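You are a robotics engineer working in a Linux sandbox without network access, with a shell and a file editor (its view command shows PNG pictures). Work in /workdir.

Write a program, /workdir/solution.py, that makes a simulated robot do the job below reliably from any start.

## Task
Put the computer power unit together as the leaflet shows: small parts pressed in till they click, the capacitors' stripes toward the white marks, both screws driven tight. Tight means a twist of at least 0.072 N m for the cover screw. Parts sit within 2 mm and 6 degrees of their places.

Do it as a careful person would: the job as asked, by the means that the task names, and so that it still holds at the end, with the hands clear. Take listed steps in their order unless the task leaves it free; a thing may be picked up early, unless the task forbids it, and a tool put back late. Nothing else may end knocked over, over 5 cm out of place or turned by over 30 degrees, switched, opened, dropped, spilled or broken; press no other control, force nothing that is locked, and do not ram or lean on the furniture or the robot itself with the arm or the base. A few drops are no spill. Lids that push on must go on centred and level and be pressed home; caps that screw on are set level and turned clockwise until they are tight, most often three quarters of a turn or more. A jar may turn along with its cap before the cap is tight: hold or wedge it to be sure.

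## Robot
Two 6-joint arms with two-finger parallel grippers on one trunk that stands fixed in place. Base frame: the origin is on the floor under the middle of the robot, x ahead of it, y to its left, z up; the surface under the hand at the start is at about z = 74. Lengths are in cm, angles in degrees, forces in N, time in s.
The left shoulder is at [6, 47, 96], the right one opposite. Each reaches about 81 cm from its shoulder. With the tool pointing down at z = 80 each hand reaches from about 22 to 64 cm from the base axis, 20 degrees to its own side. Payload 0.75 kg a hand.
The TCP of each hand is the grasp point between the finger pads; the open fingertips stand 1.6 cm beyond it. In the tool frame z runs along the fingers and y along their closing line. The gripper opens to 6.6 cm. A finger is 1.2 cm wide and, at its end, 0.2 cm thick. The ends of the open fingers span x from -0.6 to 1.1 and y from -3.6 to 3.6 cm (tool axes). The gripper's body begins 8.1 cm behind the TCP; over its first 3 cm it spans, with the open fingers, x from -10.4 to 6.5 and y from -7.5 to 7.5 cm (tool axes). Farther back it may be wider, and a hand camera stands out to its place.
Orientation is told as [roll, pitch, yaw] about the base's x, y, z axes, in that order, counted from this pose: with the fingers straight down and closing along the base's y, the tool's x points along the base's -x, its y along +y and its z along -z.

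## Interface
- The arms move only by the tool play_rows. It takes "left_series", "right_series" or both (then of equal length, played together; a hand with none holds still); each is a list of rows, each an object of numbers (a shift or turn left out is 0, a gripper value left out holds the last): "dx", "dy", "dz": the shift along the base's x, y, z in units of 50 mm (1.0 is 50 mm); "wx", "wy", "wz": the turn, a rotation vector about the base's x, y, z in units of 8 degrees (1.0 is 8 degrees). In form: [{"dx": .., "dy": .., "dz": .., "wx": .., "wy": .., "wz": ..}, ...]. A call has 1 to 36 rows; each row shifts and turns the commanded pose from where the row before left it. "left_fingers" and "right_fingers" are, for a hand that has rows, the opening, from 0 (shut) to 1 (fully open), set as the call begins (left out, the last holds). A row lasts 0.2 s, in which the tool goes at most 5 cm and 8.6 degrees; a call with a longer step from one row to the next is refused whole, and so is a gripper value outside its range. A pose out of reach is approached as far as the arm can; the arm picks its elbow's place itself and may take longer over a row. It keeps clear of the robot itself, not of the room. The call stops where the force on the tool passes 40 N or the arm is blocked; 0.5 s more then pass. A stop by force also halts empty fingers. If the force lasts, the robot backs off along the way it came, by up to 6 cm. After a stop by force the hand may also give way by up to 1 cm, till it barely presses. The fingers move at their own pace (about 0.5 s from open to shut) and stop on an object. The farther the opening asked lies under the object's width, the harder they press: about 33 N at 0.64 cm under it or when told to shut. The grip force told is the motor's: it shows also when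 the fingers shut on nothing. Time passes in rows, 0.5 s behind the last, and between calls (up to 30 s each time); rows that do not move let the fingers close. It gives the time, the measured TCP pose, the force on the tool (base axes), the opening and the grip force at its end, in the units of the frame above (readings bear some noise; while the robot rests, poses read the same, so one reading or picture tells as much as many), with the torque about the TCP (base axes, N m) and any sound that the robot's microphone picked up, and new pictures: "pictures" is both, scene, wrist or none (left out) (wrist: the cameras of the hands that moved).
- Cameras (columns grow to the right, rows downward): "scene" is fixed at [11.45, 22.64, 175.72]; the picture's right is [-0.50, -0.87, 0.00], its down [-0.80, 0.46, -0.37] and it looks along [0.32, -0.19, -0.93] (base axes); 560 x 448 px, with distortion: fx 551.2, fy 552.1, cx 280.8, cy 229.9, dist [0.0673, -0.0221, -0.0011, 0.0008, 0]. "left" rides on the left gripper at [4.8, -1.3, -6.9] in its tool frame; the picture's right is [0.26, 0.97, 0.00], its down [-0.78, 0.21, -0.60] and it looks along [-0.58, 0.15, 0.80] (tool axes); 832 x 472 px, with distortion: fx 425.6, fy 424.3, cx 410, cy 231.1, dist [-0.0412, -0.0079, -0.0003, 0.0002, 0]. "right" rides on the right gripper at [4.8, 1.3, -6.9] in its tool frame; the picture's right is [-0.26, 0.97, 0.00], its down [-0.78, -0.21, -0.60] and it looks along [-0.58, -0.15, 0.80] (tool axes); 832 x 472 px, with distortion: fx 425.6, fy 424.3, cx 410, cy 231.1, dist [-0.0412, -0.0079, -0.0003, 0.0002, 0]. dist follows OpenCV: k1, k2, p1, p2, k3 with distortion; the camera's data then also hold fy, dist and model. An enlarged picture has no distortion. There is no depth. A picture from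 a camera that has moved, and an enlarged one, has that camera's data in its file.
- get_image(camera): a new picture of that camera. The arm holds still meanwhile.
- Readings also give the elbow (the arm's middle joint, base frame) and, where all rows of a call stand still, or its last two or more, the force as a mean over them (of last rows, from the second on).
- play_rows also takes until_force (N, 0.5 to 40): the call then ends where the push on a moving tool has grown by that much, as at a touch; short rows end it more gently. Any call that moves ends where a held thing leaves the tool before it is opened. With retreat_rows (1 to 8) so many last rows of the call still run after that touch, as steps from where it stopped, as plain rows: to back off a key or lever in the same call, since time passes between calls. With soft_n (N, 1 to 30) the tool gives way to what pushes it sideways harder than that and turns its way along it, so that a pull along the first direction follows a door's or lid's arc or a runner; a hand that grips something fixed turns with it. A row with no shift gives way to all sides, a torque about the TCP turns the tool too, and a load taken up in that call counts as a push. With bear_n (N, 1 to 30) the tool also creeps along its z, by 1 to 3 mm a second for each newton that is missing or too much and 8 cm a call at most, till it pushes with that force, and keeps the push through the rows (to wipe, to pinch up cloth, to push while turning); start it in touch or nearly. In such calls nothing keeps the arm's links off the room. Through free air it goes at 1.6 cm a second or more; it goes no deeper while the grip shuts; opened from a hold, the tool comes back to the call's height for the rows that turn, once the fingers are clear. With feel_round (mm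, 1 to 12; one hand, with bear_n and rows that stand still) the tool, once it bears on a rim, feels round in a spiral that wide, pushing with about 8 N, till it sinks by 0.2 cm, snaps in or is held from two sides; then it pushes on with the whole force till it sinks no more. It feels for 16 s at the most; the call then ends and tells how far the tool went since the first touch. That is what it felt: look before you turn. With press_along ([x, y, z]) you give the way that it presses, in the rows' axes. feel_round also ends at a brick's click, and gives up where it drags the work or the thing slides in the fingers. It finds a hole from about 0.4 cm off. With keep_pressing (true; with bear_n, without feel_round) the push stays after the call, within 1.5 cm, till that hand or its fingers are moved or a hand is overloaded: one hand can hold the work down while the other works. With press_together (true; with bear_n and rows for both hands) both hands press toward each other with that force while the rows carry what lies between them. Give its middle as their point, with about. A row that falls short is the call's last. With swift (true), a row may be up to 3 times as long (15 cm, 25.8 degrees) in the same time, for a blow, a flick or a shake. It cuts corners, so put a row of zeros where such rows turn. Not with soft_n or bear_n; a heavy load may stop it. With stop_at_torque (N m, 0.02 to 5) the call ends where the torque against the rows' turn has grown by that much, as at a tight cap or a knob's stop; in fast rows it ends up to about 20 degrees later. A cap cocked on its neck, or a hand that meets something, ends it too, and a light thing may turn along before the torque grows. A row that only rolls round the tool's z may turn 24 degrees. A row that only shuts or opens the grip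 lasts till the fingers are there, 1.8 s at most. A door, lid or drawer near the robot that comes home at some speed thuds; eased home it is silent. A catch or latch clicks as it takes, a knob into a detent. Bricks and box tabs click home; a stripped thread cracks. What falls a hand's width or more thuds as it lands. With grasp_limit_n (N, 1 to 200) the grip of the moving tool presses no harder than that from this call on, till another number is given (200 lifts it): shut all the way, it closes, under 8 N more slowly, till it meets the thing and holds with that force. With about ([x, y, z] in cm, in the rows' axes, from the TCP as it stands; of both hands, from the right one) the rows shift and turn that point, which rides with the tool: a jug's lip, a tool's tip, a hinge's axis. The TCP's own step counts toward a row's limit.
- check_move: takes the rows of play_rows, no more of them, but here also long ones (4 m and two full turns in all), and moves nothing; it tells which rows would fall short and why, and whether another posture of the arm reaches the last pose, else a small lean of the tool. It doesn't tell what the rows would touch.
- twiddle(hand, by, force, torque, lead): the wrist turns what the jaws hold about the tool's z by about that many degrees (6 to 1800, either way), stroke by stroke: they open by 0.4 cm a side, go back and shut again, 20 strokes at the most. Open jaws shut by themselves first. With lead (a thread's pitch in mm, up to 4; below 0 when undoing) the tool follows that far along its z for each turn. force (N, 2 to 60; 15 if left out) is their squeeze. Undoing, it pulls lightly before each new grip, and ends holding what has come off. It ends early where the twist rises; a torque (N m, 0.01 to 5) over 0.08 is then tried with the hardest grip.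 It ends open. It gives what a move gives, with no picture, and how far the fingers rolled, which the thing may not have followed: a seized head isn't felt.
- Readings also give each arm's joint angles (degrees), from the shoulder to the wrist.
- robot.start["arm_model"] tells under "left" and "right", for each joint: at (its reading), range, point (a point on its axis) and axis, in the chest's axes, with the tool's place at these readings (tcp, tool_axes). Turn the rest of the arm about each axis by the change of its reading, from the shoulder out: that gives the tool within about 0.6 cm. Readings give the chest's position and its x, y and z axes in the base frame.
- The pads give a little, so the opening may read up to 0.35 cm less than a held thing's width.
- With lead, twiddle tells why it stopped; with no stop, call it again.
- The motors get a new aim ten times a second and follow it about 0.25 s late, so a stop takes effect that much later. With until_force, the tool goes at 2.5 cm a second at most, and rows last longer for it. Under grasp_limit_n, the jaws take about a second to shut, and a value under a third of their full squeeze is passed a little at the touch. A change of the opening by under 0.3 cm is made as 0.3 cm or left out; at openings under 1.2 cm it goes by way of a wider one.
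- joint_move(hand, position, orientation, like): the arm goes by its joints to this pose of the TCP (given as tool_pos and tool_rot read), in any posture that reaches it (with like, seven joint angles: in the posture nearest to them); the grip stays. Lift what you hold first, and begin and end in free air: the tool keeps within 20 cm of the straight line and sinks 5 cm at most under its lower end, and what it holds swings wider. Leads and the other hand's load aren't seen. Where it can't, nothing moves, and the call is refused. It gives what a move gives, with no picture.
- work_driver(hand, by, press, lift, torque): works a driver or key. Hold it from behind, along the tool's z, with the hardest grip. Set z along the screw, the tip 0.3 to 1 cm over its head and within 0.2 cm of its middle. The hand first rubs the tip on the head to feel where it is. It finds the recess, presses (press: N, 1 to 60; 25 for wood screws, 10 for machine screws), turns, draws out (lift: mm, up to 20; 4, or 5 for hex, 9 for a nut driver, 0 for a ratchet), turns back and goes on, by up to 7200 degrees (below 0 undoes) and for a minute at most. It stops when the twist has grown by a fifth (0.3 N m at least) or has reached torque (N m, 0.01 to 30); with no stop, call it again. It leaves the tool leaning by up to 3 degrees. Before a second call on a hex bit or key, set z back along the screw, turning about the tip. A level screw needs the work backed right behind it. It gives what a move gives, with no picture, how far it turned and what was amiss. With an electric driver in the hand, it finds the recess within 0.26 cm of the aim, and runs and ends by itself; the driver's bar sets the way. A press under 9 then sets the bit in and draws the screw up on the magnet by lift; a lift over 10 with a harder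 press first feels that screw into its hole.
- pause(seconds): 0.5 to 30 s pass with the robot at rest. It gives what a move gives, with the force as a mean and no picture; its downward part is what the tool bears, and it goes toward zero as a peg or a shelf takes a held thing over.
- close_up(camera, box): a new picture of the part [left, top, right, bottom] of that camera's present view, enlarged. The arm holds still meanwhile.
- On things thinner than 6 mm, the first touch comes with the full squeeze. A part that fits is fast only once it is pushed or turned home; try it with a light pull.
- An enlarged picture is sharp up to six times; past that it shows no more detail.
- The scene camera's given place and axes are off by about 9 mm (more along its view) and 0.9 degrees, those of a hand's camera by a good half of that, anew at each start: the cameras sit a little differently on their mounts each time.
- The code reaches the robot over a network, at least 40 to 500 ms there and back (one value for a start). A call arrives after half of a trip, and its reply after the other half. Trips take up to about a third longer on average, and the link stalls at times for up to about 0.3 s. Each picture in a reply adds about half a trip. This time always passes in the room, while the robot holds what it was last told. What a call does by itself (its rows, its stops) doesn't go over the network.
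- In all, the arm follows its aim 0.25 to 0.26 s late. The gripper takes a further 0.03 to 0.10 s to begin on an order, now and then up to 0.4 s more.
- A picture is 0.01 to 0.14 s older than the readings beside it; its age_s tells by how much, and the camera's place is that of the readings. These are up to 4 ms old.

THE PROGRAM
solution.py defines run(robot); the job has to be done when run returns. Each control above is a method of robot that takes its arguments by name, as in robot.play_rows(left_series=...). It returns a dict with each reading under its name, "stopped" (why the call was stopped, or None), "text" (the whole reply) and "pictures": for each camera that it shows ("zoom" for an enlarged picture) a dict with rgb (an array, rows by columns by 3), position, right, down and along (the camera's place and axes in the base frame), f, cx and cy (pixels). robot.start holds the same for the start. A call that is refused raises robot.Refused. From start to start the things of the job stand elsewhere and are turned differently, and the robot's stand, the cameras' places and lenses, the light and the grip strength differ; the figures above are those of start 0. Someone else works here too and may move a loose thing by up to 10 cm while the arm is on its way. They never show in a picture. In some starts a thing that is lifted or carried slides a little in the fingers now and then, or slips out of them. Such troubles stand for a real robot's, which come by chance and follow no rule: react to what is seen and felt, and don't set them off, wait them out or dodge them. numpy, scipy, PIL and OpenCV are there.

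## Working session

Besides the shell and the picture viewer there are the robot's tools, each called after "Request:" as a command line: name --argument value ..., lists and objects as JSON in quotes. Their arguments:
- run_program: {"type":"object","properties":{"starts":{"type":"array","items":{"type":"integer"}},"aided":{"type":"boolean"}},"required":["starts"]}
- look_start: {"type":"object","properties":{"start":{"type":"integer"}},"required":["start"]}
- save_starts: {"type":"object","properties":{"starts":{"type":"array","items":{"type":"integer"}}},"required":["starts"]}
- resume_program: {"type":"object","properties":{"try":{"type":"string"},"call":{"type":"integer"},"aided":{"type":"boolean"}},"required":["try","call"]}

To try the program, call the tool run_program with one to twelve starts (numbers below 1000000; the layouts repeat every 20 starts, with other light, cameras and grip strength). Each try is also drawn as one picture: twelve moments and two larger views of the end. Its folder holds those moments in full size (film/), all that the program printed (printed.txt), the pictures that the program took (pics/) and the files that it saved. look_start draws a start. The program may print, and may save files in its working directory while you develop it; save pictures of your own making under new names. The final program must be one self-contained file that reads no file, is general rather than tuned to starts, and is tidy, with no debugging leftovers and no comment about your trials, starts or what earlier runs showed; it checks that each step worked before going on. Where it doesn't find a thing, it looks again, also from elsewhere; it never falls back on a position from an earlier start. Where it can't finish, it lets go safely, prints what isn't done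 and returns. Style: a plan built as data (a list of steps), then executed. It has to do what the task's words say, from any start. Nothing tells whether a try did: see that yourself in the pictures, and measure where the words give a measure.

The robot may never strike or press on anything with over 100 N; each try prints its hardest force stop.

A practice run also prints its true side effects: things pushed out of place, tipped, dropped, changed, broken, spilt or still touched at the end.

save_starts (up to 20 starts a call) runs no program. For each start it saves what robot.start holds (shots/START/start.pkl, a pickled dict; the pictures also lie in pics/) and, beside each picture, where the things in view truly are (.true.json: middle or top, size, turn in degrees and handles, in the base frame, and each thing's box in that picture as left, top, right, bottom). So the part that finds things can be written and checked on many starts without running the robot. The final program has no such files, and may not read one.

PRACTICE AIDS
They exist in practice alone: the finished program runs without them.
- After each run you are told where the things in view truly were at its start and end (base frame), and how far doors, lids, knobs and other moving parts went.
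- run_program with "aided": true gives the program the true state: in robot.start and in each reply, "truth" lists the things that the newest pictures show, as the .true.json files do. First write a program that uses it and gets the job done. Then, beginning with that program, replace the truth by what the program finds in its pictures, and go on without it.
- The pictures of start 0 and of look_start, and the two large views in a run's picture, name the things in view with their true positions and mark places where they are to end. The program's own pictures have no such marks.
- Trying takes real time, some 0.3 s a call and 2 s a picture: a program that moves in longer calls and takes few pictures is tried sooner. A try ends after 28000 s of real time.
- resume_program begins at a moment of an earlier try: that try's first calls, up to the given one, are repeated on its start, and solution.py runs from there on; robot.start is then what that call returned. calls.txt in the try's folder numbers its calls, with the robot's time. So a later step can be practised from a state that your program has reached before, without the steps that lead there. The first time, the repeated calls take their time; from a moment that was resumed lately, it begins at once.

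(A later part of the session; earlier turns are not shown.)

```bash
cd /workdir && cat src/g_scene.py src/c_models.py
```

```text
# ---------------------------------------------------------------- what is where

MESHES = {name: Mesh(solids) for name, solids in dict(
    bench=bench_solids(), case=case_solids(), board=board_solids(), fuse=fuse_solids(), choke=choke_solids(),
    card=card_solids(), capacitor=capacitor_solids(), fan=fan_solids(), cover=cover_solids(), screw=screw_solids(),
    driver=driver_solids(), finger=finger_solids(), finger2=mirrored(finger_solids()), knuckle=knuckle_solids(),
    knuckle2=mirrored(knuckle_solids())).items()}
LEAFLET = Mesh([solid for k in range(9) for solid in box((17 + 1.5 * k, 40), (-34, 34), (-1, 3 * k + 2.5), 'white')])
TRUNK = Mesh(box((-5, 17.2), (-62, 62), (70, 83.5), 'black'))
UNSEEN = Mesh(box((-15, 15), (-38, 42), (0, 9.3), 'black'))
BENCH_HEIGHT = 75.2

# Where the kit's holders keep their parts, and how closely.
HELD_READY = {
    'case': (pose((1, 0, 0)), (0.06, 0.06, 0.01, 0.05, 0.05, 0.5)),
    'board': (pose((6, 17.1, 1.36)), (0.1, 0.1, 0.03, 0.3, 0.3, 1)),
    'fuse': (pose((-11.5, 17, 1.1)), (0.03, 0.05, 0.03, 1, 0.1, 1)),
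    'card': (pose((-11.5, 26.5, 0.3)), (0.08, 0.05, 0.03, 1, 3, 2)),
    'driver': (pose((*DRIVER_STAND, 0)), (0.3, 0.3, 0.1, 3, 3, 0.1)),
}
LEAST_DOUBT = spread_of(0.01, 0.01, 0.01, 0.1, 0.1, 0.1)


def kind_of(name):
    return name.split()[0]


def finger_bodies(frame, opening, blind):
    return [Body(MESHES[name + suffix], frame, pose(sign * opening / 2 * Y), blind or name == 'knuckle')
            for name in ('finger', 'knuckle') for suffix, sign in (('', 1), ('2', -1))]


def locate_bench(views):
    """The pose of the work board in the base frame: the oblong that covers the most brown."""
    xs, ys = np.arange(-10, 110, 0.5), np.arange(-70, 80, 0.5)
    ground = np.stack(np.broadcast_arrays(xs[:, None], ys, BENCH_HEIGHT), -1)
    votes = np.zeros(ground.shape[:2], np.float32)
    for view in views:
        lit, hues = view.tones[..., 0] > 3.45, view.tones[..., 1:]
        hues = hues - np.median(hues[lit & (hues[..., 0] < np.median(hues[lit][:, 0]))], 0)
        brown = np.square((hues - (0.42, 0.04)) / (0.13, 0.05)).sum(-1) < 2.4
        pixels = view.project({'base': np.eye(4)}, ground)
        votes += look_up(np.float32(brown - 0.5 * (lit & (hues[..., 0] < 0.2))), pixels) * view.holds(pixels)
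    around = corners(*[np.arange(-45, 45.1, 0.5)] * 2, [0]).reshape(181, 181, 3)
    best = []
    for yaw in range(-12, 13, 2):
        outside = (np.abs(around @ turn(yaw * Z)[:, :2]) - (15, 38)).max(-1)
        shape = np.float32(2.0 * (outside < 0) - (outside < 4))
        _, score, _, (column, row) = cv2.minMaxLoc(cv2.filter2D(votes, -1, shape, borderType=cv2.BORDER_CONSTANT))
        best.append((score, xs[row], ys[column], yaw))
    _, x, y, yaw = max(best)
    return pose((x, y, BENCH_HEIGHT), turn(yaw * Z))


class Scene:
    """Beliefs about the parts, kept true by the pictures of the hand cameras."""

    def __init__(self, robot):
        self.robot = robot
        self.arms = {side: Arm(robot, side) for side in SIDES}
        self.beliefs = {name: Belief(name, 'world', place, spread_of(*doubt)) for name, (place, doubt) in HELD_READY.items()}
        self.surveyed = False

    def pose_of(self, name):
        if name in self.beliefs:
            return self.pose_of(self.beliefs[name].parent) @ self.beliefs[name].mean
        return self.arms[name].tool() if name in self.arms else np.eye(4)

    def poses(self):
        return {name: self.pose_of(name) for name in ['world', *self.arms, *self.beliefs]}

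    def bodies(self, without=()):
        return [Body(MESHES['bench'], 'world')] + [
            Body(MESHES[kind_of(name)], name) for name in self.beliefs if name not in without]

    def put(self, name, parent, place, doubt):
        """Believe that a part lies at this place in the world and from now on rides on parent."""
        self.beliefs[name] = Belief(name, parent, inverse(self.pose_of(parent)) @ place, spread_of(*doubt))

    def terrain(self, arm, without=(), added=()):
        held = [name for name, belief in self.beliefs.items() if belief.parent in self.arms]
        things = [(body.mesh, self.pose_of(body.frame)) for body in self.bodies([*held, *without])]
        things += [(LEAFLET, np.eye(4)), (TRUNK, arm.ends()[0])] + [(UNSEEN, np.eye(4))] * (not self.surveyed)
        return Terrain([*things, *added])

    def view(self, arm, around=None):
        """A new picture from a hand's camera, enlarged to take in some points if they are given."""
        if around is None:
            picture = self.robot.get_image(camera=arm.side)['pictures'][arm.side]
        else:
            picture = self.robot.close_up(camera=arm.side, box=self.zoom_box(arm, around))['pictures']['zoom']
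        return View(picture, arm.side, arm.mount, finger_bodies(arm.side, arm.gape(), True))

    def zoom_box(self, arm, points):
        wide = self.robot.start['pictures'][arm.side]
        size = np.array(wide['rgb'].shape[1::-1])
        local = carry(inverse(arm.tool() @ arm.mount), points)
        pixels = wide['f'] * local[:, :2] / np.maximum(local[:, 2:], 2.0) + (wide['cx'], wide['cy'])
        low, high = np.clip(pixels.min(0), 0, size), np.clip(pixels.max(0), 0, size)
        half = size / 2 * np.clip(((high - low) / size).max(), 0.25, 1.0)
        middle = np.clip((low + high) / 2, half, size - half)
        return [int(value) for value in (*(middle - half), *(middle + half))]

    def fit(self, arm, views):
        return Fit(views, self.bodies(), self.poses(), [arm.belief(), *self.beliefs.values()])

    def adopt(self, arm, fit):
        arm.learn(fit.belief(arm.side))
        for name, old in self.beliefs.items():
            new = fit.belief(name, old.parent)
            self.beliefs[name] = new._replace(spread=new.spread + LEAST_DOUBT * (np.diag(new.spread) < 0.98 * np.diag(old.spread)))

    def look(self, arm, around=None, wide=True, held=None):
        """Bring the beliefs in line with new pictures: a wide one, and one enlarged around some points."""
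        views = [self.view(arm)] if wide else []
        if around is not None:
            views.append(self.view(arm, around))
        fit, doubt = self.fit(arm, views), arm.belief().spread
        if np.trace(doubt[:3, :3]) > 0.3**2:
            fit.search(arm.side, doubt, (8, 4))
        fit.refine(10, 6, 4)
        if not self.registered(fit):
            fit = self.fit(arm, views).search(arm.side, 9 * doubt, (8, 4)).refine(10, 6, 4)
        if held and fit.support(held)[0] < 0.55:
            slack = both(fit.poses[arm.side]) @ spread_of(0.25, 0.03, 0.25, 2, 12, 2) @ both(fit.poses[arm.side]).T
            again = Fit(views, fit.bodies, fit.poses, fit.beliefs).search(held, slack, (12, 6)).refine(8, 5, 4)
            fit = max(fit, again, key=lambda candidate: candidate.support(held)[0])
        if self.registered(fit):
            self.adopt(arm, fit)
        return fit

    @staticmethod
    def registered(fit):
        share, count = fit.support('world', 'case', 'board')
        return share > 0.5 or count < 40

    def outline_of(self, name, margin=0.0, place=None):
        """The corners of a box around a part."""
        points = MESHES[kind_of(name)].points
        return carry(self.pose_of(name) if place is None else place, corners(*zip(points.min(0) - margin, points.max(0) + margin)))

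    def calibrate_camera(self, arm):
        """Find where a camera sits on its hand from how the fingers show; returns a view with open fingers."""
        views = []
        for opening in (1.2, 2.6, 4.4, FULL_OPENING):
            arm.set_opening(opening)
            picture = self.robot.get_image(camera=arm.side)['pictures'][arm.side]
            views.append(View(picture, 'camera', np.eye(4), finger_bodies('hand', arm.opening, False)))
        belief = Belief('camera', 'hand', arm.mount, spread_of(0.5, 0.5, 0.5, 0.5, 0.5, 0.5))
        fit = Fit(views, [], {'hand': np.eye(4), 'camera': arm.mount}, [belief])
        fit.search('camera', belief.spread, (12, 6)).refine(20, 10, 6, 4)
        if fit.support()[0] < 0.6:
            raise Trouble(f'the {arm.side} camera does not show its fingers clearly')
        arm.mount = fit.poses['camera']
        return picture

    def register(self, arm, picture):
        """Find the work board in an arm's first picture, and with it the arm's place in the world."""
        own = View(picture, 'base', arm.reading @ arm.mount)
        fixed = self.robot.get_image(camera='scene')['pictures']['scene']
        fixed = View(fixed, 'base', camera_pose(fixed))
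        stands = [other.ends()[0] for other in self.arms.values() if other.errors.any()]
        stands += [inverse(locate_bench(views)) for views in ([own], [own, fixed], [fixed])]
        view, tries = View(picture, arm.side, arm.mount, finger_bodies(arm.side, arm.opening, True)), []
        for arm.stand in stands:
            fit = self.fit(arm, [view]).search(arm.side, arm.belief().spread, (16, 8, 4)).refine(12, 8, 5, 4)
            tries.append((fit.support()[0] * (fit.support()[1] > 150), arm.stand, fit))
            if tries[-1][0] > 0.7:
                break
        support, arm.stand, fit = max(tries, key=lambda entry: entry[0])
        if support < 0.58:
            raise Trouble(f'the {arm.side} camera does not show the work board')
        self.adopt(arm, fit)
        return fit
# ---------------------------------------------------------------- the kit
# The world's origin is the middle of the work board's top, with x away from the
# robot. Each part is drawn as it stands in the finished unit.


BOARD_HOLES = [(-5.61, 4.05), (-5.61, -4.05), (1.83, 4.05), (5.61, -4.05)]
BOARD_SEAT = (0, 0.64, 1.06)
RINGS = [(4.35, 2.67), (4.35, -0.84)]
CHOKE_SOCKET = (-0.57, 2.96)
CARD_SLOT = (-3.38, -0.93)
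FUSE_CLIPS = (-5.29, 1.37)
SCREW_HOLE = (-4.81, 6.43)
SPARE_RINGS = [(-5.99, 13.96), (-5.99, 19.97)]
SPARE_SOCKET = (-6.0, 26.5)
SCREW_STANDS = [(-9.01, -13.5), (-9.01, -18.5)]
DRIVER_STAND = (-9.03, -30.99)
FAN_SLOT = (-2.21, -5.99)


def flared_ring(at, foot, top, height, paint):
    """A ring; foot and top give its inner and outer radius."""
    return lathe([(foot[1], 0), (top[1], height), (top[0], height), (foot[0], 0)], paint, (*at, 0))


def tray(at, levels, paint):
    """An oblong socket; levels give half sizes and height, up the outside and down the inside."""
    points = np.array([(sx * a, sy * b, z) for a, b, z in levels for sx, sy in ((1, -1), (1, 1), (-1, 1), (-1, -1))])
    faces = [(len(points) - 4, len(points) - 3, len(points) - 2), (len(points) - 4, len(points) - 2, len(points) - 1)]
    for a in range(len(points) - 4):
        b = a // 4 * 4 + (a + 1) % 4
        faces += [(a, b, b + 4), (a, b + 4, a + 4)]
    return [(points + (*at, 0), np.array(faces), paint)]


def leaf(half_width, levels, paint):
    """A bent strip; levels give its inner x, outer x and height."""
    return [solid for low, high in zip(levels, levels[1:]) for solid in
            hull([(x, y, level[2]) for level in (low, high) for x in level[:2] for y in (-half_width, half_width)], paint)]


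def mirrored(solids):
    return [(points * (1, -1, 1), faces[:, ::-1], paint) for points, faces, paint in solids]


def bench_solids():
    solids = box((-15, 15), (-38, 38), (-1.15, 0), 'brown')
    solids += twice(sheet_at((14.16, 14.25), (-36, 36), 0.01, 'line'))
    solids += twice(sheet_at((-13, 13), (37.15, 37.25), 0.01, 'line'))
    fence = box((7.37, 8.07), (-7.57, 7.57), (0, 0.54), 'grey')
    fence += box((-8.08, 8.08), (7.62, 8.32), (0, 0.47), 'grey')
    solids += placed(twice(fence), (1, 0, 0))
    for at in SPARE_RINGS:
        solids += flared_ring(at, (1.16, 1.35), (1.3, 1.43), 0.4, 'grey')
    solids += tray(SPARE_SOCKET, [(1.46, 1.07, 0), (1.47, 1.08, 0.68), (1.47, 1.08, 0.68), (1.22, 0.78, 0.22)], 'grey')
    bracket = box((4.07, 4.38), (0.52, 1.63), (0, 0.78), 'grey') + box((3.26, 4.38), (1.33, 1.63), (0, 0.78), 'grey')
    solids += placed(twice(bracket + mirrored(bracket)), (6.03, 27.99, 0))
    for at in SCREW_STANDS:
        solids += flared_ring(at, (0.22, 0.51), (0.22, 0.66), 0.64, 'grey')
    solids += flared_ring(DRIVER_STAND, (0.59, 1.29), (0.76, 1.3), 7.54, 'grey')
    clip = twice(leaf(0.25, [(0.39, 0.52, 0), (0.39, 0.52, 1.11), (0.45, 0.55, 1.36)], 'steel'))
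    stop = leaf(0.31, [(1.72, 1.82, 0), (1.72, 1.82, 1.24), (1.75, 1.85, 1.37)], 'steel')
    solids += placed(twice(placed(clip, (0, 1.3, 0)) + placed(stop, rotation=90 * Z)), (-11.49, 17, 0))
    wall = leaf(1.42, [(0.36, 0.59, 0), (0.36, 0.59, 1.88)], 'grey')
    stop = leaf(0.43, [(1.74, 1.97, 0), (1.74, 1.97, 0.75)], 'grey')
    return solids + placed(twice(wall + placed(stop, rotation=90 * Z)), (-11.51, 26.51, 0))


def case_solids():
    solids = box((-7.21, 7.21), (-7.3, 7.3), (0, 0.19), 'steel')
    outline = [(6.94, 0), (6.94, 7.72), (6.61, 8.31)]
    solids += twice(hull([(s * x, y, z) for x, z in outline for s in (-1, 1) for y in (7.29, 7.51)], 'steel'))
    solids += sheet_at((-6.52, 6.52), (-4.26, 5.53), 0.27, 'ivory')
    for x, y in BOARD_HOLES:
        peg = [(0.46, 0.32), (0.46, 0.92), (0.2, 0.92), (0.2, 1.52), (0.08, 1.87), (0, 1.87)]
        solids += lathe(peg, 'white', (x, y + BOARD_SEAT[1], 0), 12)
    tab = placed(box((-0.9, 0.9), (-0.91, 0.82), (-0.200, 0), 'steel') + dot(0, 0, 0.01, 0.27, 'hole'), (0, 0, 8.29))
    solids += twice(placed(tab, (*SCREW_HOLE, 0)))
    guide = placed(leaf(1.38, [(4.11, 4.32, 0.14), (4.11, 4.32, 4.43), (4.2, 4.38, 4.92)], 'black'), (0, -0.01, 0))
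    lip = leaf(0.53, [(1.44, 1.62, 0.23), (1.44, 1.62, 4.57), (1.5, 1.64, 4.97)], 'black')
    guide += placed(lip, (3.83, 0, 0), 90 * Z)
    solids += placed(guide + [(p * (-1, 1, 1), f[:, ::-1], c) for p, f, c in guide], (*FAN_SLOT, 0))
    solids += rounded_box((3.04, 6.2), (-7.75, -5.6), (2.04, 4.4), 0.19, 'black')
    return solids + box((3.84, 5.38), (-7.8, -7.53), (5.37, 6.38), 'red')


def board_solids():
    solids = box((-6.15, 6.15), (-4.6, 4.6), (-0.26, 0), 'ochre')
    for x, y in BOARD_HOLES:
        solids += dot(x, y, 0.01, 0.24, 'hole')
    for x, y in RINGS:
        solids += patch([(x - 1.33, y, 0.01), (x - 2.18, y + 0.75, 0.01), (x - 2.18, y - 0.75, 0.01)], 'white')
        solids += flared_ring((x, y), (1.19, 1.32), (1.24, 1.36), 0.47, 'black')
    solids += tray(CHOKE_SOCKET, [(1.38, 0.91, 0), (1.41, 1.01, 0.63), (1.41, 0.9, 0.63), (1.18, 0.76, 0.06)], 'ivory')
    solids += tray(CARD_SLOT, [(0.39, 1.77, 0), (0.42, 1.92, 0.71), (0.42, 1.92, 0.71), (0.13, 1.72, 0.05)], 'ivory')
    clip = twice(leaf(0.25, [(0.38, 0.51, 0), (0.38, 0.51, 1.12), (0.44, 0.53, 1.32)], 'brass'))
    stop = leaf(0.3, [(1.71, 1.81, 0), (1.71, 1.81, 1.0), (1.74, 1.83, 1.24)], 'brass')
    solids += placed(twice(placed(clip, (0, 1.3, 0)) + placed(stop, rotation=90 * Z)), (*FUSE_CLIPS, 0))
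    solids += rounded_box((-1.55, 1.37), (-1.75, 0.47), (0.53, 3.93), 0.150, 'yellow')
    solids += rounded_box((-1.22, 0.98), (-2.12, 0.83), (0.24, 3.86), 0.100, 'slate')
    solids += box((-1.36, 1.16), (-2.13, 0.76), (0, 0.42), 'black')
    solids += box((-4.57, 4.66), (-3.83, -3.55), (0, 4.22), 'steel')
    for x in np.linspace(-4.48, 4.58, 12):
        solids += box((x - 0.090, x + 0.090), (-4.54, -3.86), (0, 4.2), 'steel')
    for x in (-1.21, 1.22):
        solids += box((x - 0.48, x + 0.48), (-3.51, -3.18), (0.31, 2.01), 'black')
    for x, y in ((-5.29, -1.84), (-4.99, -2.84)):
        solids += post(x, y, 0.35, (0, 0.82), 'blue', 16) + dot(x, y, 1.12, 0.38, 'silver')
    return solids


def fuse_solids():
    end = post(0, 0, 0.32, (0.98, 1.71), 'steel', 16)
    solids = post(0, 0, 0.31, (-0.98, 0.98), 'ivory', 16) + end + placed(end, rotation=180 * X)
    return placed(solids, rotation=90 * X)


def choke_solids():
    angles = np.linspace(-np.pi, np.pi, 11)
    ring = lathe([(0.85 + 0.5 * np.cos(a), 0.55 * np.sin(a)) for a in angles], 'copper', sides=20)
    return box((-1.1, 1.1), (-0.7, 0.7), (0, 0.6), 'black') + placed(ring, (0, 0, 1.95), 90 * X)


def card_solids():
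    solids = box((-0.09, 0.09), (-1.8, 1.8), (0.61, 4.63), 'green') + box((-0.09, 0.09), (-1.76, 1.76), (0, 0.61), 'brass')
    for y in (-0.8, 0.8):
        for z in (1.88, 3.7):
            solids += box((-0.26, 0.26), (y - 0.49, y + 0.49), (z - 0.39, z + 0.39), 'black')
    return solids


def capacitor_solids():
    profile = [(0, 0), (1.02, 0), (1.05, 0.08), (1.05, 3.87), (1.02, 3.99), (0, 3.99)]
    return lathe(profile, 'blue', sides=32) + dot(0, 0, 4.01, 0.79, 'silver')


def fan_solids():
    outline = [(sx * (3.61 + 0.38 * np.cos(a)), y, 4.02 + sz * (3.61 + 0.38 * np.sin(a)))
               for sx in (-1, 1) for sz in (-1, 1) for a in np.linspace(0, np.pi / 2, 5) for y in (-1.26, 1.26)]
    return hull(outline, 'black') + placed(dot(0, 0, 1.31, 1.26, 'orange'), (0, 0, 4.09), -90 * X)


def cover_solids():
    solids = placed(box((-7.19, 7.19), (-7.81, 7.81), (-0.150, 0), 'slate') + twice(dot(*SCREW_HOLE, 0.01, 0.31, 'hole')), (0, 0, 7.76))
    side = box((7.09, 7.21), (-7.5, 7.5), (0, 7.700), 'slate')
    side += patch([(7.250, -5.03, 1.42), (7.250, 5.03, 1.42), (7.250, 5.03, 6.48), (7.250, -5.03, 6.48)], 'label')
    solids += twice(side) + rounded_box((-1.89, 1.89), (-2.84, 2.84), (7.600, 9.200), 0.150, 'slate')
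    return solids


def screw_solids():
    return lathe([(0, 0), (0.2, 0), (0.25, 0.08), (0.25, 1.15), (0.45, 1.15), (0.45, 1.5), (0.35, 1.6), (0, 1.6)], 'zinc')


def driver_solids():
    solids = lathe([(0, 0), (0.29, 0.8), (0.29, 10.16)], 'steel', sides=12)
    solids += lathe([(0, 10.28), (0.94, 10.28), (1.32, 10.93), (1.19, 12.69)], 'orange')
    solids += lathe([(1.16, 12.67), (1.37, 13.17), (1.67, 15.29), (1.67, 18.63)], 'black')
    return solids + lathe([(1.65, 18.61), (1.76, 19.11), (1.49, 19.93), (0.97, 20.39), (0, 20.65)], 'orange')


def finger_solids():
    """The finger on the tool's +y side, with its tip on the plane y = 0."""
    tip = [(-0.2, 0, 1.600), (0.800, 0, 1.600), (-0.2, 0.16, 1.600), (0.800, 0.16, 1.600)]
    root = [(-2.01, 0.5, -3.600), (2.01, 0.49, -3.600)]
    root += [(-1.900, 2.300, -3.600), (1.82, 2.48, -3.600)]
    return hull(tip + root, 'black')


def knuckle_solids():
    root = corners((-2.000, 2.000), (0.500, 2.400), [-3.600])
    return hull(np.vstack([root, corners((-2.800, 2.800), (0.550, 3.200), (-7, -4.500))]), 'black')
```

```bash
cd /workdir && cat src/d_vision.py
```

```text
from collections import namedtuple

# ---------------------------------------------------------------- seeing
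# Things are found by drawing their meshes as a camera should see them and moving
# them until the drawn edges lie on the edges in the picture.

# A mesh that rides on the pose named frame; a blind one only hides what is behind it.
Body = namedtuple('Body', 'mesh frame offset blind', defaults=(np.eye(4), False))
# A belief that frame lies at mean, relative to parent; spread is the covariance in the parent's axes.
Belief = namedtuple('Belief', 'frame parent mean spread')

OPPONENT = np.array([[0.3, 0.3, 0.3], [1.0, 0.0, -1.0], [0.58, -1.16, 0.58]], np.float32)
PAINT_RGB = np.array([paint[:3] for paint in PAINTS.values()], np.float32)
PAINT_SURE = np.array([paint[3] for paint in PAINTS.values()])


def tones(rgb):
    """Brightness and two hues on a log scale, where casts and shadows are mere offsets."""
    return np.log(np.asarray(rgb, np.float32) + 14.0) @ OPPONENT.T


def look_up(image, pixels):
    flat = np.asarray(pixels, np.float32).reshape(-1, 2)
    padded = np.zeros((-(-len(flat) // 4096) * 4096 or 4096, 2), np.float32)
    padded[:len(flat)] = flat
    values = cv2.remap(image, padded.reshape(-1, 4096, 2), None, cv2.INTER_LINEAR, borderMode=cv2.BORDER_REPLICATE)
    return values.reshape(len(padded), -1)[:len(flat)].reshape(pixels.shape[:-1] + image.shape[2:])


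def spread_of(*deviations):
    return np.diag(np.square(np.asarray(deviations, float)))


def both(rotation):
    return np.kron(np.eye(2), rotation[:3, :3])


def lever(arm):
    """Takes a step about one point to the same step about a point arm away."""
    result = np.eye(6)
    result[:3, 3:] = np.radians(np.cross(np.eye(3), arm).T)
    return result


class View:
    """A picture without distortion, from a camera that rides at mount on the pose named frame."""

    def __init__(self, picture, frame, mount, bodies=()):
        self.frame, self.mount, self.bodies = frame, mount, list(bodies)
        self.f, self.centre = float(picture['f']), np.array([picture['cx'], picture['cy']], float)
        self.rgb = np.ascontiguousarray(picture['rgb'])
        self.height, self.width = self.rgb.shape[:2]
        self.zoom = math.sqrt(self.f / 425)
        if 'dist' in picture:
            lens = np.array([[self.f, 0, self.centre[0]], [0, picture['fy'], self.centre[1]], [0, 0, 1]])
            ideal = np.array([[self.f, 0, self.centre[0]], [0, self.f, self.centre[1]], [0, 0, 1]])
            maps = cv2.initUndistortRectifyMap(lens, np.asarray(picture['dist'], float), None, ideal,
                                               (self.width, self.height), cv2.CV_32FC1)
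            self.rgb = cv2.remap(self.rgb, *maps, cv2.INTER_CUBIC, borderMode=cv2.BORDER_REPLICATE)
        self.tones = tones(cv2.GaussianBlur(self.rgb.astype(np.float32), (0, 0), 0.7))

    def camera(self, poses):
        return poses[self.frame] @ self.mount

    def pixels(self, local):
        return self.f * local[..., :2] / np.maximum(local[..., 2:], 0.05) + self.centre

    def project(self, poses, points):
        return self.pixels(carry(inverse(self.camera(poses)), points))

    def on_level(self, poses, pixels, height):
        """Where the rays through these pixels meet a level plane."""
        camera = self.camera(poses)
        pixels = np.asarray(pixels, float)
        rays = np.concatenate([(pixels - self.centre) / self.f, np.ones(pixels.shape[:-1] + (1,))], -1) @ camera[:3, :3].T
        return camera[:3, 3] + rays * ((height - camera[2, 3]) / np.minimum(rays[..., 2:], -1e-3))

    def holds(self, pixels, margin=0):
        return ((pixels >= margin) & (pixels <= (self.width - 1 - margin, self.height - 1 - margin))).all(-1)


def ranges(starts, counts):
    """The runs start, start + 1, ... joined, and the run that each number belongs to."""
    run = np.repeat(np.arange(len(counts)), counts)
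    return np.arange(len(run)) + np.repeat(starts - np.cumsum(counts) + counts, counts), run


def rasterize(view, triangles):
    """Index (-1 for none) and depth of the nearest triangle at each pixel."""
    width, height = view.width, view.height
    seen = view.pixels(triangles)
    ahead = triangles[..., 2].min(1) > 0.05
    low, high = seen.min(1), seen.max(1)
    top = np.where(ahead, np.clip(np.ceil(low[:, 1]), 0, height), 0).astype(int)
    bottom = np.where(ahead, np.clip(np.floor(high[:, 1]) + 1, 0, height), height).astype(int)
    borders = np.cross(np.roll(triangles, -1, 1), np.roll(triangles, -2, 1))
    volume = np.einsum('ij,ij->i', triangles[:, 0], borders[:, 0])
    shown = (volume < -1e-9) & (triangles[..., 2].max(1) > 0.05) & ~(ahead & ((high[:, 0] < 0) | (low[:, 0] > width)))
    borders /= np.where(shown, volume, 1.0)[:, None, None]
    rows, face = ranges(top, np.where(shown, bottom - top, 0))
    slope = borders[face, :, 0] / view.f
    level = (borders[face, :, 1] * ((rows - view.centre[1]) / view.f)[:, None] + borders[face, :, 2]
             - slope * view.centre[0])
    slope = np.where(np.abs(slope) < 1e-12, 1e-12, slope)
    crossing = -level / slope
    left = np.clip(np.ceil(np.where(slope > 0, crossing, -1e9).max(1) - 1e-6), 0, width).astype(int)
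    right = np.clip(np.floor(np.where(slope < 0, crossing, 1e9).min(1) + 1e-6) + 1, 0, width).astype(int)
    columns, span = ranges(left, np.maximum(right - left, 0))
    nearness = slope.sum(1)[span] * columns + level.sum(1)[span]
    keys = np.zeros(width * height, np.int64)
    np.maximum.at(keys, (rows * width)[span] + columns, ((nearness * 1e9).astype(np.int64) << 20) + face[span] + 1)
    keys = keys.reshape(height, width)
    return (keys & 0xFFFFF) - 1, 1e9 / np.maximum(keys >> 20, 1e5)


class Drawing:
    """What a view should show, with points sampled along the edges that are in plain sight."""

    def __init__(self, view, bodies, poses, spacing=5.0):
        bodies = bodies + view.bodies
        self.view, self.bodies = view, bodies
        to_camera = inverse(view.camera(poses))
        places = [poses[body.frame] @ body.offset for body in bodies]
        points = [carry(to_camera @ place, body.mesh.points) for body, place in zip(bodies, places)]
        triangles = [p[body.mesh.faces] for body, p in zip(bodies, points)]
        face, self.depth = rasterize(view, np.vstack(triangles))
        upward = np.concatenate([body.mesh.normals @ place[2, :3] for body, place in zip(bodies, places)] + [[1.0]])
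        paint = np.concatenate([body.mesh.paint for body in bodies] + [[list(PAINTS).index('table')]])
        owner = np.repeat(np.r_[np.arange(len(bodies)), -1], [len(t) for t in triangles] + [1])
        self.face_rgb = PAINT_RGB[paint] * (0.62 + 0.38 * np.clip(upward, -0.3, 1.0))[:, None]
        self.face, self.owner, self.paint = face, owner[face], paint[face]
        blind = np.array([body.blind for body in bodies] + [False])
        self.hidden = cv2.dilate(blind[self.owner].astype(np.uint8), np.ones((7, 7), np.uint8)) > 0

        found = [self.sample(k, points[k], triangles[k], spacing) for k, body in enumerate(bodies) if not body.blind]
        body, edge, part, local, direction = (np.concatenate(column) for column in zip(*found))
        at = view.pixels(local)
        along = view.pixels(local + 0.01 * direction) - at
        normal = along[:, ::-1] * (1, -1) / np.maximum(np.linalg.norm(along, axis=1, keepdims=True), 1e-9)
        beside = np.rint(at[:, None] + normal[:, None] * np.array([-2.6, -1.1, 1.1, 2.6])[:, None]).astype(int)
        column, row = beside[..., 0], beside[..., 1]
        faces = face[row, column]
        shade = tones(self.face_rgb)[faces]
        contrast = (shade[:, 2] + shade[:, 3] - shade[:, 0] - shade[:, 1]) / 2
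        strength = np.linalg.norm(contrast, axis=1)
        paints = paint[faces]
        depths = self.depth[row[:, 1:3], column[:, 1:3]]
        stepped = np.abs(depths[:, 0] - depths[:, 1]) > 0.4
        keep = ((depths.max(1) > local[:, 2] * (1 - 2.5 / view.f) - 0.04)
                & (owner[faces[:, 1:3]] == body[:, None]).any(1) & ~self.hidden[row, column].any(1)
                & (paints[:, 0] == paints[:, 1]) & (paints[:, 2] == paints[:, 3])
                & ((strength > 0.08) | stepped))
        unlike = paints[:, 1] != paints[:, 2]
        sure = PAINT_SURE[paints[:, 1:3]].all(1)
        self.trust = np.where(unlike, np.where(sure, 1.0, 0.7), 0.35)[keep]
        self.signed = (sure & (strength > np.where(unlike, 0.15, 0.25)))[keep]
        self.contrast = (np.where(strength[:, None] > 0.08, contrast, X) / np.maximum(strength, 0.08)[:, None])[keep]
        self.contrast /= np.linalg.norm(self.contrast, axis=1, keepdims=True)
        self.body, self.edge, self.part, self.normal = body[keep], edge[keep], part[keep], normal[keep]
        self.frames = np.array([b.frame for b in bodies])[self.body]
        self.anchored = local[keep]
        for frame in set(self.frames):
            mine = self.frames == frame
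            self.anchored[mine] = carry(inverse(to_camera @ poses[frame]), self.anchored[mine])
        self.targets = self.scores = self.fit = None

    def sample(self, index, points, triangles, spacing):
        mesh, view = self.bodies[index].mesh, self.view
        facing = np.einsum('ij,ij->i', np.cross(triangles[:, 1], triangles[:, 2]), triangles[:, 0]) < 0
        sides = facing[mesh.sides]
        edges = np.flatnonzero(np.where(mesh.sharp, sides.any(1), sides[:, 0] != sides[:, 1]))
        a, b = points[mesh.edges[edges, 0]], points[mesh.edges[edges, 1]]
        length = np.linalg.norm(view.pixels(a) - view.pixels(b), axis=1) / spacing
        counts = np.minimum(np.floor(length + (edges * 0.618) % 1), 600).astype(int)
        step, run = ranges(np.zeros(len(edges), int), counts)
        part = (step + 0.5) / counts[run]
        local = a[run] + part[:, None] * (b - a)[run]
        keep = (local[:, 2] > 1.0) & view.holds(view.pixels(local), 5)
        direction = (b - a) / np.maximum(np.linalg.norm(b - a, axis=1, keepdims=True), 1e-9)
        return np.full(keep.sum(), index), edges[run][keep], part[keep], local[keep], direction[run][keep]

    def image(self):
        return self.face_rgb[self.face]

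    def locate(self, poses):
        """The edge points in the world, in the camera's axes and in the picture."""
        world = np.empty_like(self.anchored)
        for frame in set(self.frames):
            mine = self.frames == frame
            world[mine] = carry(poses[frame], self.anchored[mine])
        local = carry(inverse(self.view.camera(poses)), world)
        return world, local, self.view.pixels(local)

    def share(self, frame):
        """For each point: 1 if it rides on the frame, -1 if the camera does, 0 if both or neither."""
        return (self.frames == frame).astype(float) - (self.view.frame == frame)

    def drift(self, poses, local):
        """How each point moves in the picture for a shift in the world."""
        axes = self.view.camera(poses)[:3, :3].T
        return (axes[:2] - (local[:, :2] / local[:, 2:])[:, :, None] * axes[2]) * (self.view.f / local[:, 2])[:, None, None]

    def match(self, poses, reach):
        """Note the likeliest edges in the picture within reach pixels across each point."""
        at = self.locate(poses)[2]
        steps = np.arange(-int(reach) - 2, int(reach) + 3)
        line = at[:, None] + self.normal[:, None] * steps[:, None]
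        along = 1.6 * self.normal[:, None, ::-1] * (1, -1)
        profile = look_up(self.view.tones, np.stack([line - along, line, line + along])).mean(0)
        change = profile[:, 2:] - profile[:, :-2]
        size = np.linalg.norm(change, axis=2)
        agreed = np.einsum('ijk,ik->ij', change, self.contrast)
        response = np.where(self.signed[:, None], agreed - 0.3 * np.sqrt(np.maximum(size**2 - agreed**2, 0)), size)
        before, here, after = response[:, :-2], response[:, 1:-1], response[:, 2:]
        peaks = np.where((here >= before) & (here > after), here - np.where(self.signed, 0.015, 0.03)[:, None], 0)
        best = np.argsort(-peaks, axis=1)[:, :4]
        before, here, after, peaks = (np.take_along_axis(v, best, 1) for v in (before, here, after, peaks))
        offset = steps[2:-2][best] + np.clip((after - before) / np.maximum(2 * (2 * here - before - after), 1e-6), -0.5, 0.5)
        self.targets = np.einsum('ij,ij->i', at, self.normal)[:, None] + offset
        peaks = np.maximum(peaks, 0) * self.view.holds(at, 2)[:, None]
        self.scores = peaks / (peaks + 0.08)

    def pull(self, poses, names, blur):
        """Normal equations of this view for the free poses, with matches weighed at blur pixels."""
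        world, local, at = self.locate(poses)
        misses = self.targets - np.einsum('ij,ij->i', at, self.normal)[:, None]
        width = np.hypot(blur * self.view.zoom, 0.015 * self.view.f / local[:, 2])
        shares = self.scores**2 * np.exp(-0.5 * (misses / width[:, None])**2)
        total = shares.sum(1)
        self.fit = total / (total + 0.06)
        self.miss = (shares * misses).sum(1) / np.maximum(total, 1e-12)
        weight = self.trust * self.fit
        crowd = np.bincount(self.body, weight, len(self.bodies))[self.body]
        self.weight = 0.25 * weight / (1.0 + crowd / 60.0) / width**2
        across = np.einsum('ij,ijk->ik', self.normal, self.drift(poses, local))
        rows = np.hstack([self.share(name)[:, None] * np.c_[across, np.radians(np.cross(world - poses[name][:3, 3], across))]
                          for name in names])
        return rows.T @ (rows * self.weight[:, None]), rows.T @ (self.weight * self.miss)


def belief_pull(belief, poses, names):
    """The miss of a belief and its change with each free pose, in the parent's axes."""
    parent, child = poses[belief.parent], poses[belief.frame]
    axes = both(parent).T
    rows = np.zeros((6, 6 * len(names)))
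    for k, name in enumerate(names):
        if name == belief.frame:
            rows[:, 6 * k:6 * k + 6] = axes
        elif name == belief.parent:
            rows[:, 6 * k:6 * k + 6] = -axes @ lever(child[:3, 3] - parent[:3, 3])
    return axes @ gap(child, parent @ belief.mean), rows


class Fit:
    """Poses that best explain some views, given beliefs about the free ones."""

    def __init__(self, views, bodies, poses, beliefs):
        self.views, self.bodies, self.poses, self.beliefs = views, bodies, dict(poses), beliefs
        self.names = list(dict.fromkeys(belief.frame for belief in beliefs))
        self.drawings, self.spread = [], None

    def draw(self):
        self.drawings = [Drawing(view, self.bodies, self.poses) for view in self.views]
        return self

    def equations(self, blur=None):
        matrix, vector = np.zeros((6 * len(self.names),) * 2), np.zeros(6 * len(self.names))
        for belief in self.beliefs:
            miss, rows = belief_pull(belief, self.poses, self.names)
            weighed = rows.T @ np.linalg.inv(belief.spread)
            matrix, vector = matrix + weighed @ rows, vector + weighed @ miss
        for drawing in self.drawings if blur else ():
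            more = drawing.pull(self.poses, self.names, blur)
            matrix, vector = matrix + more[0], vector + more[1]
        return matrix, vector

    def move(self, step):
        for name, part in zip(self.names, step.reshape(-1, 6)):
            self.poses[name] = nudged(self.poses[name], part)

    def carry_along(self, frame, moved):
        """Put a frame at a new pose, together with the frames that rest on it."""
        change = moved @ inverse(self.poses[frame])
        for name in self.riders(frame):
            self.poses[name] = change @ self.poses[name]

    def riders(self, frame):
        return [frame] + [name for b in self.beliefs if b.parent == frame for name in self.riders(b.frame)]

    def settle(self, reach, finest=0.8):
        for drawing in self.drawings:
            drawing.match(self.poses, reach * drawing.view.zoom)
        for blur in np.geomspace(max(reach / 2.5, finest), max(finest, reach / 10), 8):
            matrix, vector = self.equations(blur)
            self.move(np.linalg.solve(matrix, vector))
        self.spread = np.linalg.inv(matrix)
        return self

    def refine(self, *reaches):
        for reach in reaches:
            self.draw().settle(reach)
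        return self

    def search(self, frame, spread, scales=(6.0, 3.0), tries=1500):
        """Move one pose to the best of many drawn at random, comparing blurred pictures."""
        random = np.random.default_rng(0)
        for scale in scales:
            probes = [self.probe(drawing, frame, scale) for drawing in self.draw().drawings]
            probes = [probe for probe in probes if len(probe[1])]
            if not probes:
                break
            weights = np.linalg.inv(spread)
            steps = random.multivariate_normal(np.zeros(6), spread, tries)
            steps[0] = 0
            for shrink in (0.3, 0.15, 0.07, 0.0):
                score = sum(self.likeness(steps, *probe) for probe in probes) / len(probes)
                score -= 0.002 * np.einsum('ij,jk,ik->i', steps, weights, steps)
                best = steps[np.argsort(-score)[:20]]
                steps = np.vstack([best, np.repeat(best, tries // 40, 0)])
                steps[20:] += shrink * random.multivariate_normal(np.zeros(6), spread, len(steps) - 20)
            self.carry_along(frame, nudged(self.poses[frame], best[0]))
            spread = spread * 0.16
        return self

    def probe(self, drawing, frame, scale):
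        def slopes(image):
            soft = cv2.GaussianBlur(cv2.resize(image, None, fx=0.5, fy=0.5, interpolation=cv2.INTER_AREA), (0, 0), scale / 2)
            slope = np.dstack([cv2.Sobel(soft, cv2.CV_32F, 1, 0), cv2.Sobel(soft, cv2.CV_32F, 0, 1)]) * scale / 8
            return slope / (np.linalg.norm(slope, axis=2, keepdims=True) + 0.06)

        world, local, at = drawing.locate(self.poses)
        share = sum(drawing.share(name) for name in self.riders(frame))
        drift = drawing.drift(self.poses, local) * share[:, None, None]
        motion = np.concatenate([drift, np.radians(np.cross((world - self.poses[frame][:3, 3])[:, None], drift))], 2)
        moving = np.flatnonzero(share)
        moving = moving[::max(1, len(moving) // 400)]
        expected = slopes(tones(drawing.image()))[tuple((at[moving, ::-1] / 2).astype(int).T)]
        seen = np.pad(slopes(drawing.view.tones), ((1, 1), (1, 1), (0, 0)))
        return seen, at[moving], motion[moving], expected * drawing.trust[moving, None]

    @staticmethod
    def likeness(steps, seen, at, motion, expected):
        moved = (at.ravel() + steps @ motion.reshape(-1, 6).T).reshape(len(steps), -1, 2) / 2 + 1.25
        column = np.clip(moved[..., 0], 0, seen.shape[1] - 1).astype(int)
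        row = np.clip(moved[..., 1], 0, seen.shape[0] - 1).astype(int)
        return np.einsum('ijk,jk->i', seen[row, column], expected) / max(np.square(expected).sum(), 1e-6)

    def support(self, *frames):
        """Which share of the edges of some frames' bodies (or of all) was found, and how many there are."""
        found = count = 0.0
        for drawing in self.drawings:
            mine = np.isin(drawing.frames, frames, invert=not frames)
            found += (drawing.trust * drawing.fit)[mine].sum()
            count += drawing.trust[mine].sum()
        return found / max(count, 1.0), count

    def belief(self, frame, parent='world'):
        """What is now known of a frame, relative to a parent."""
        mean = inverse(self.poses[parent]) @ self.poses[frame]
        rows = belief_pull(Belief(frame, parent, mean, None), self.poses, self.names)[1]
        return Belief(frame, parent, mean, rows @ self.spread @ rows.T)
```

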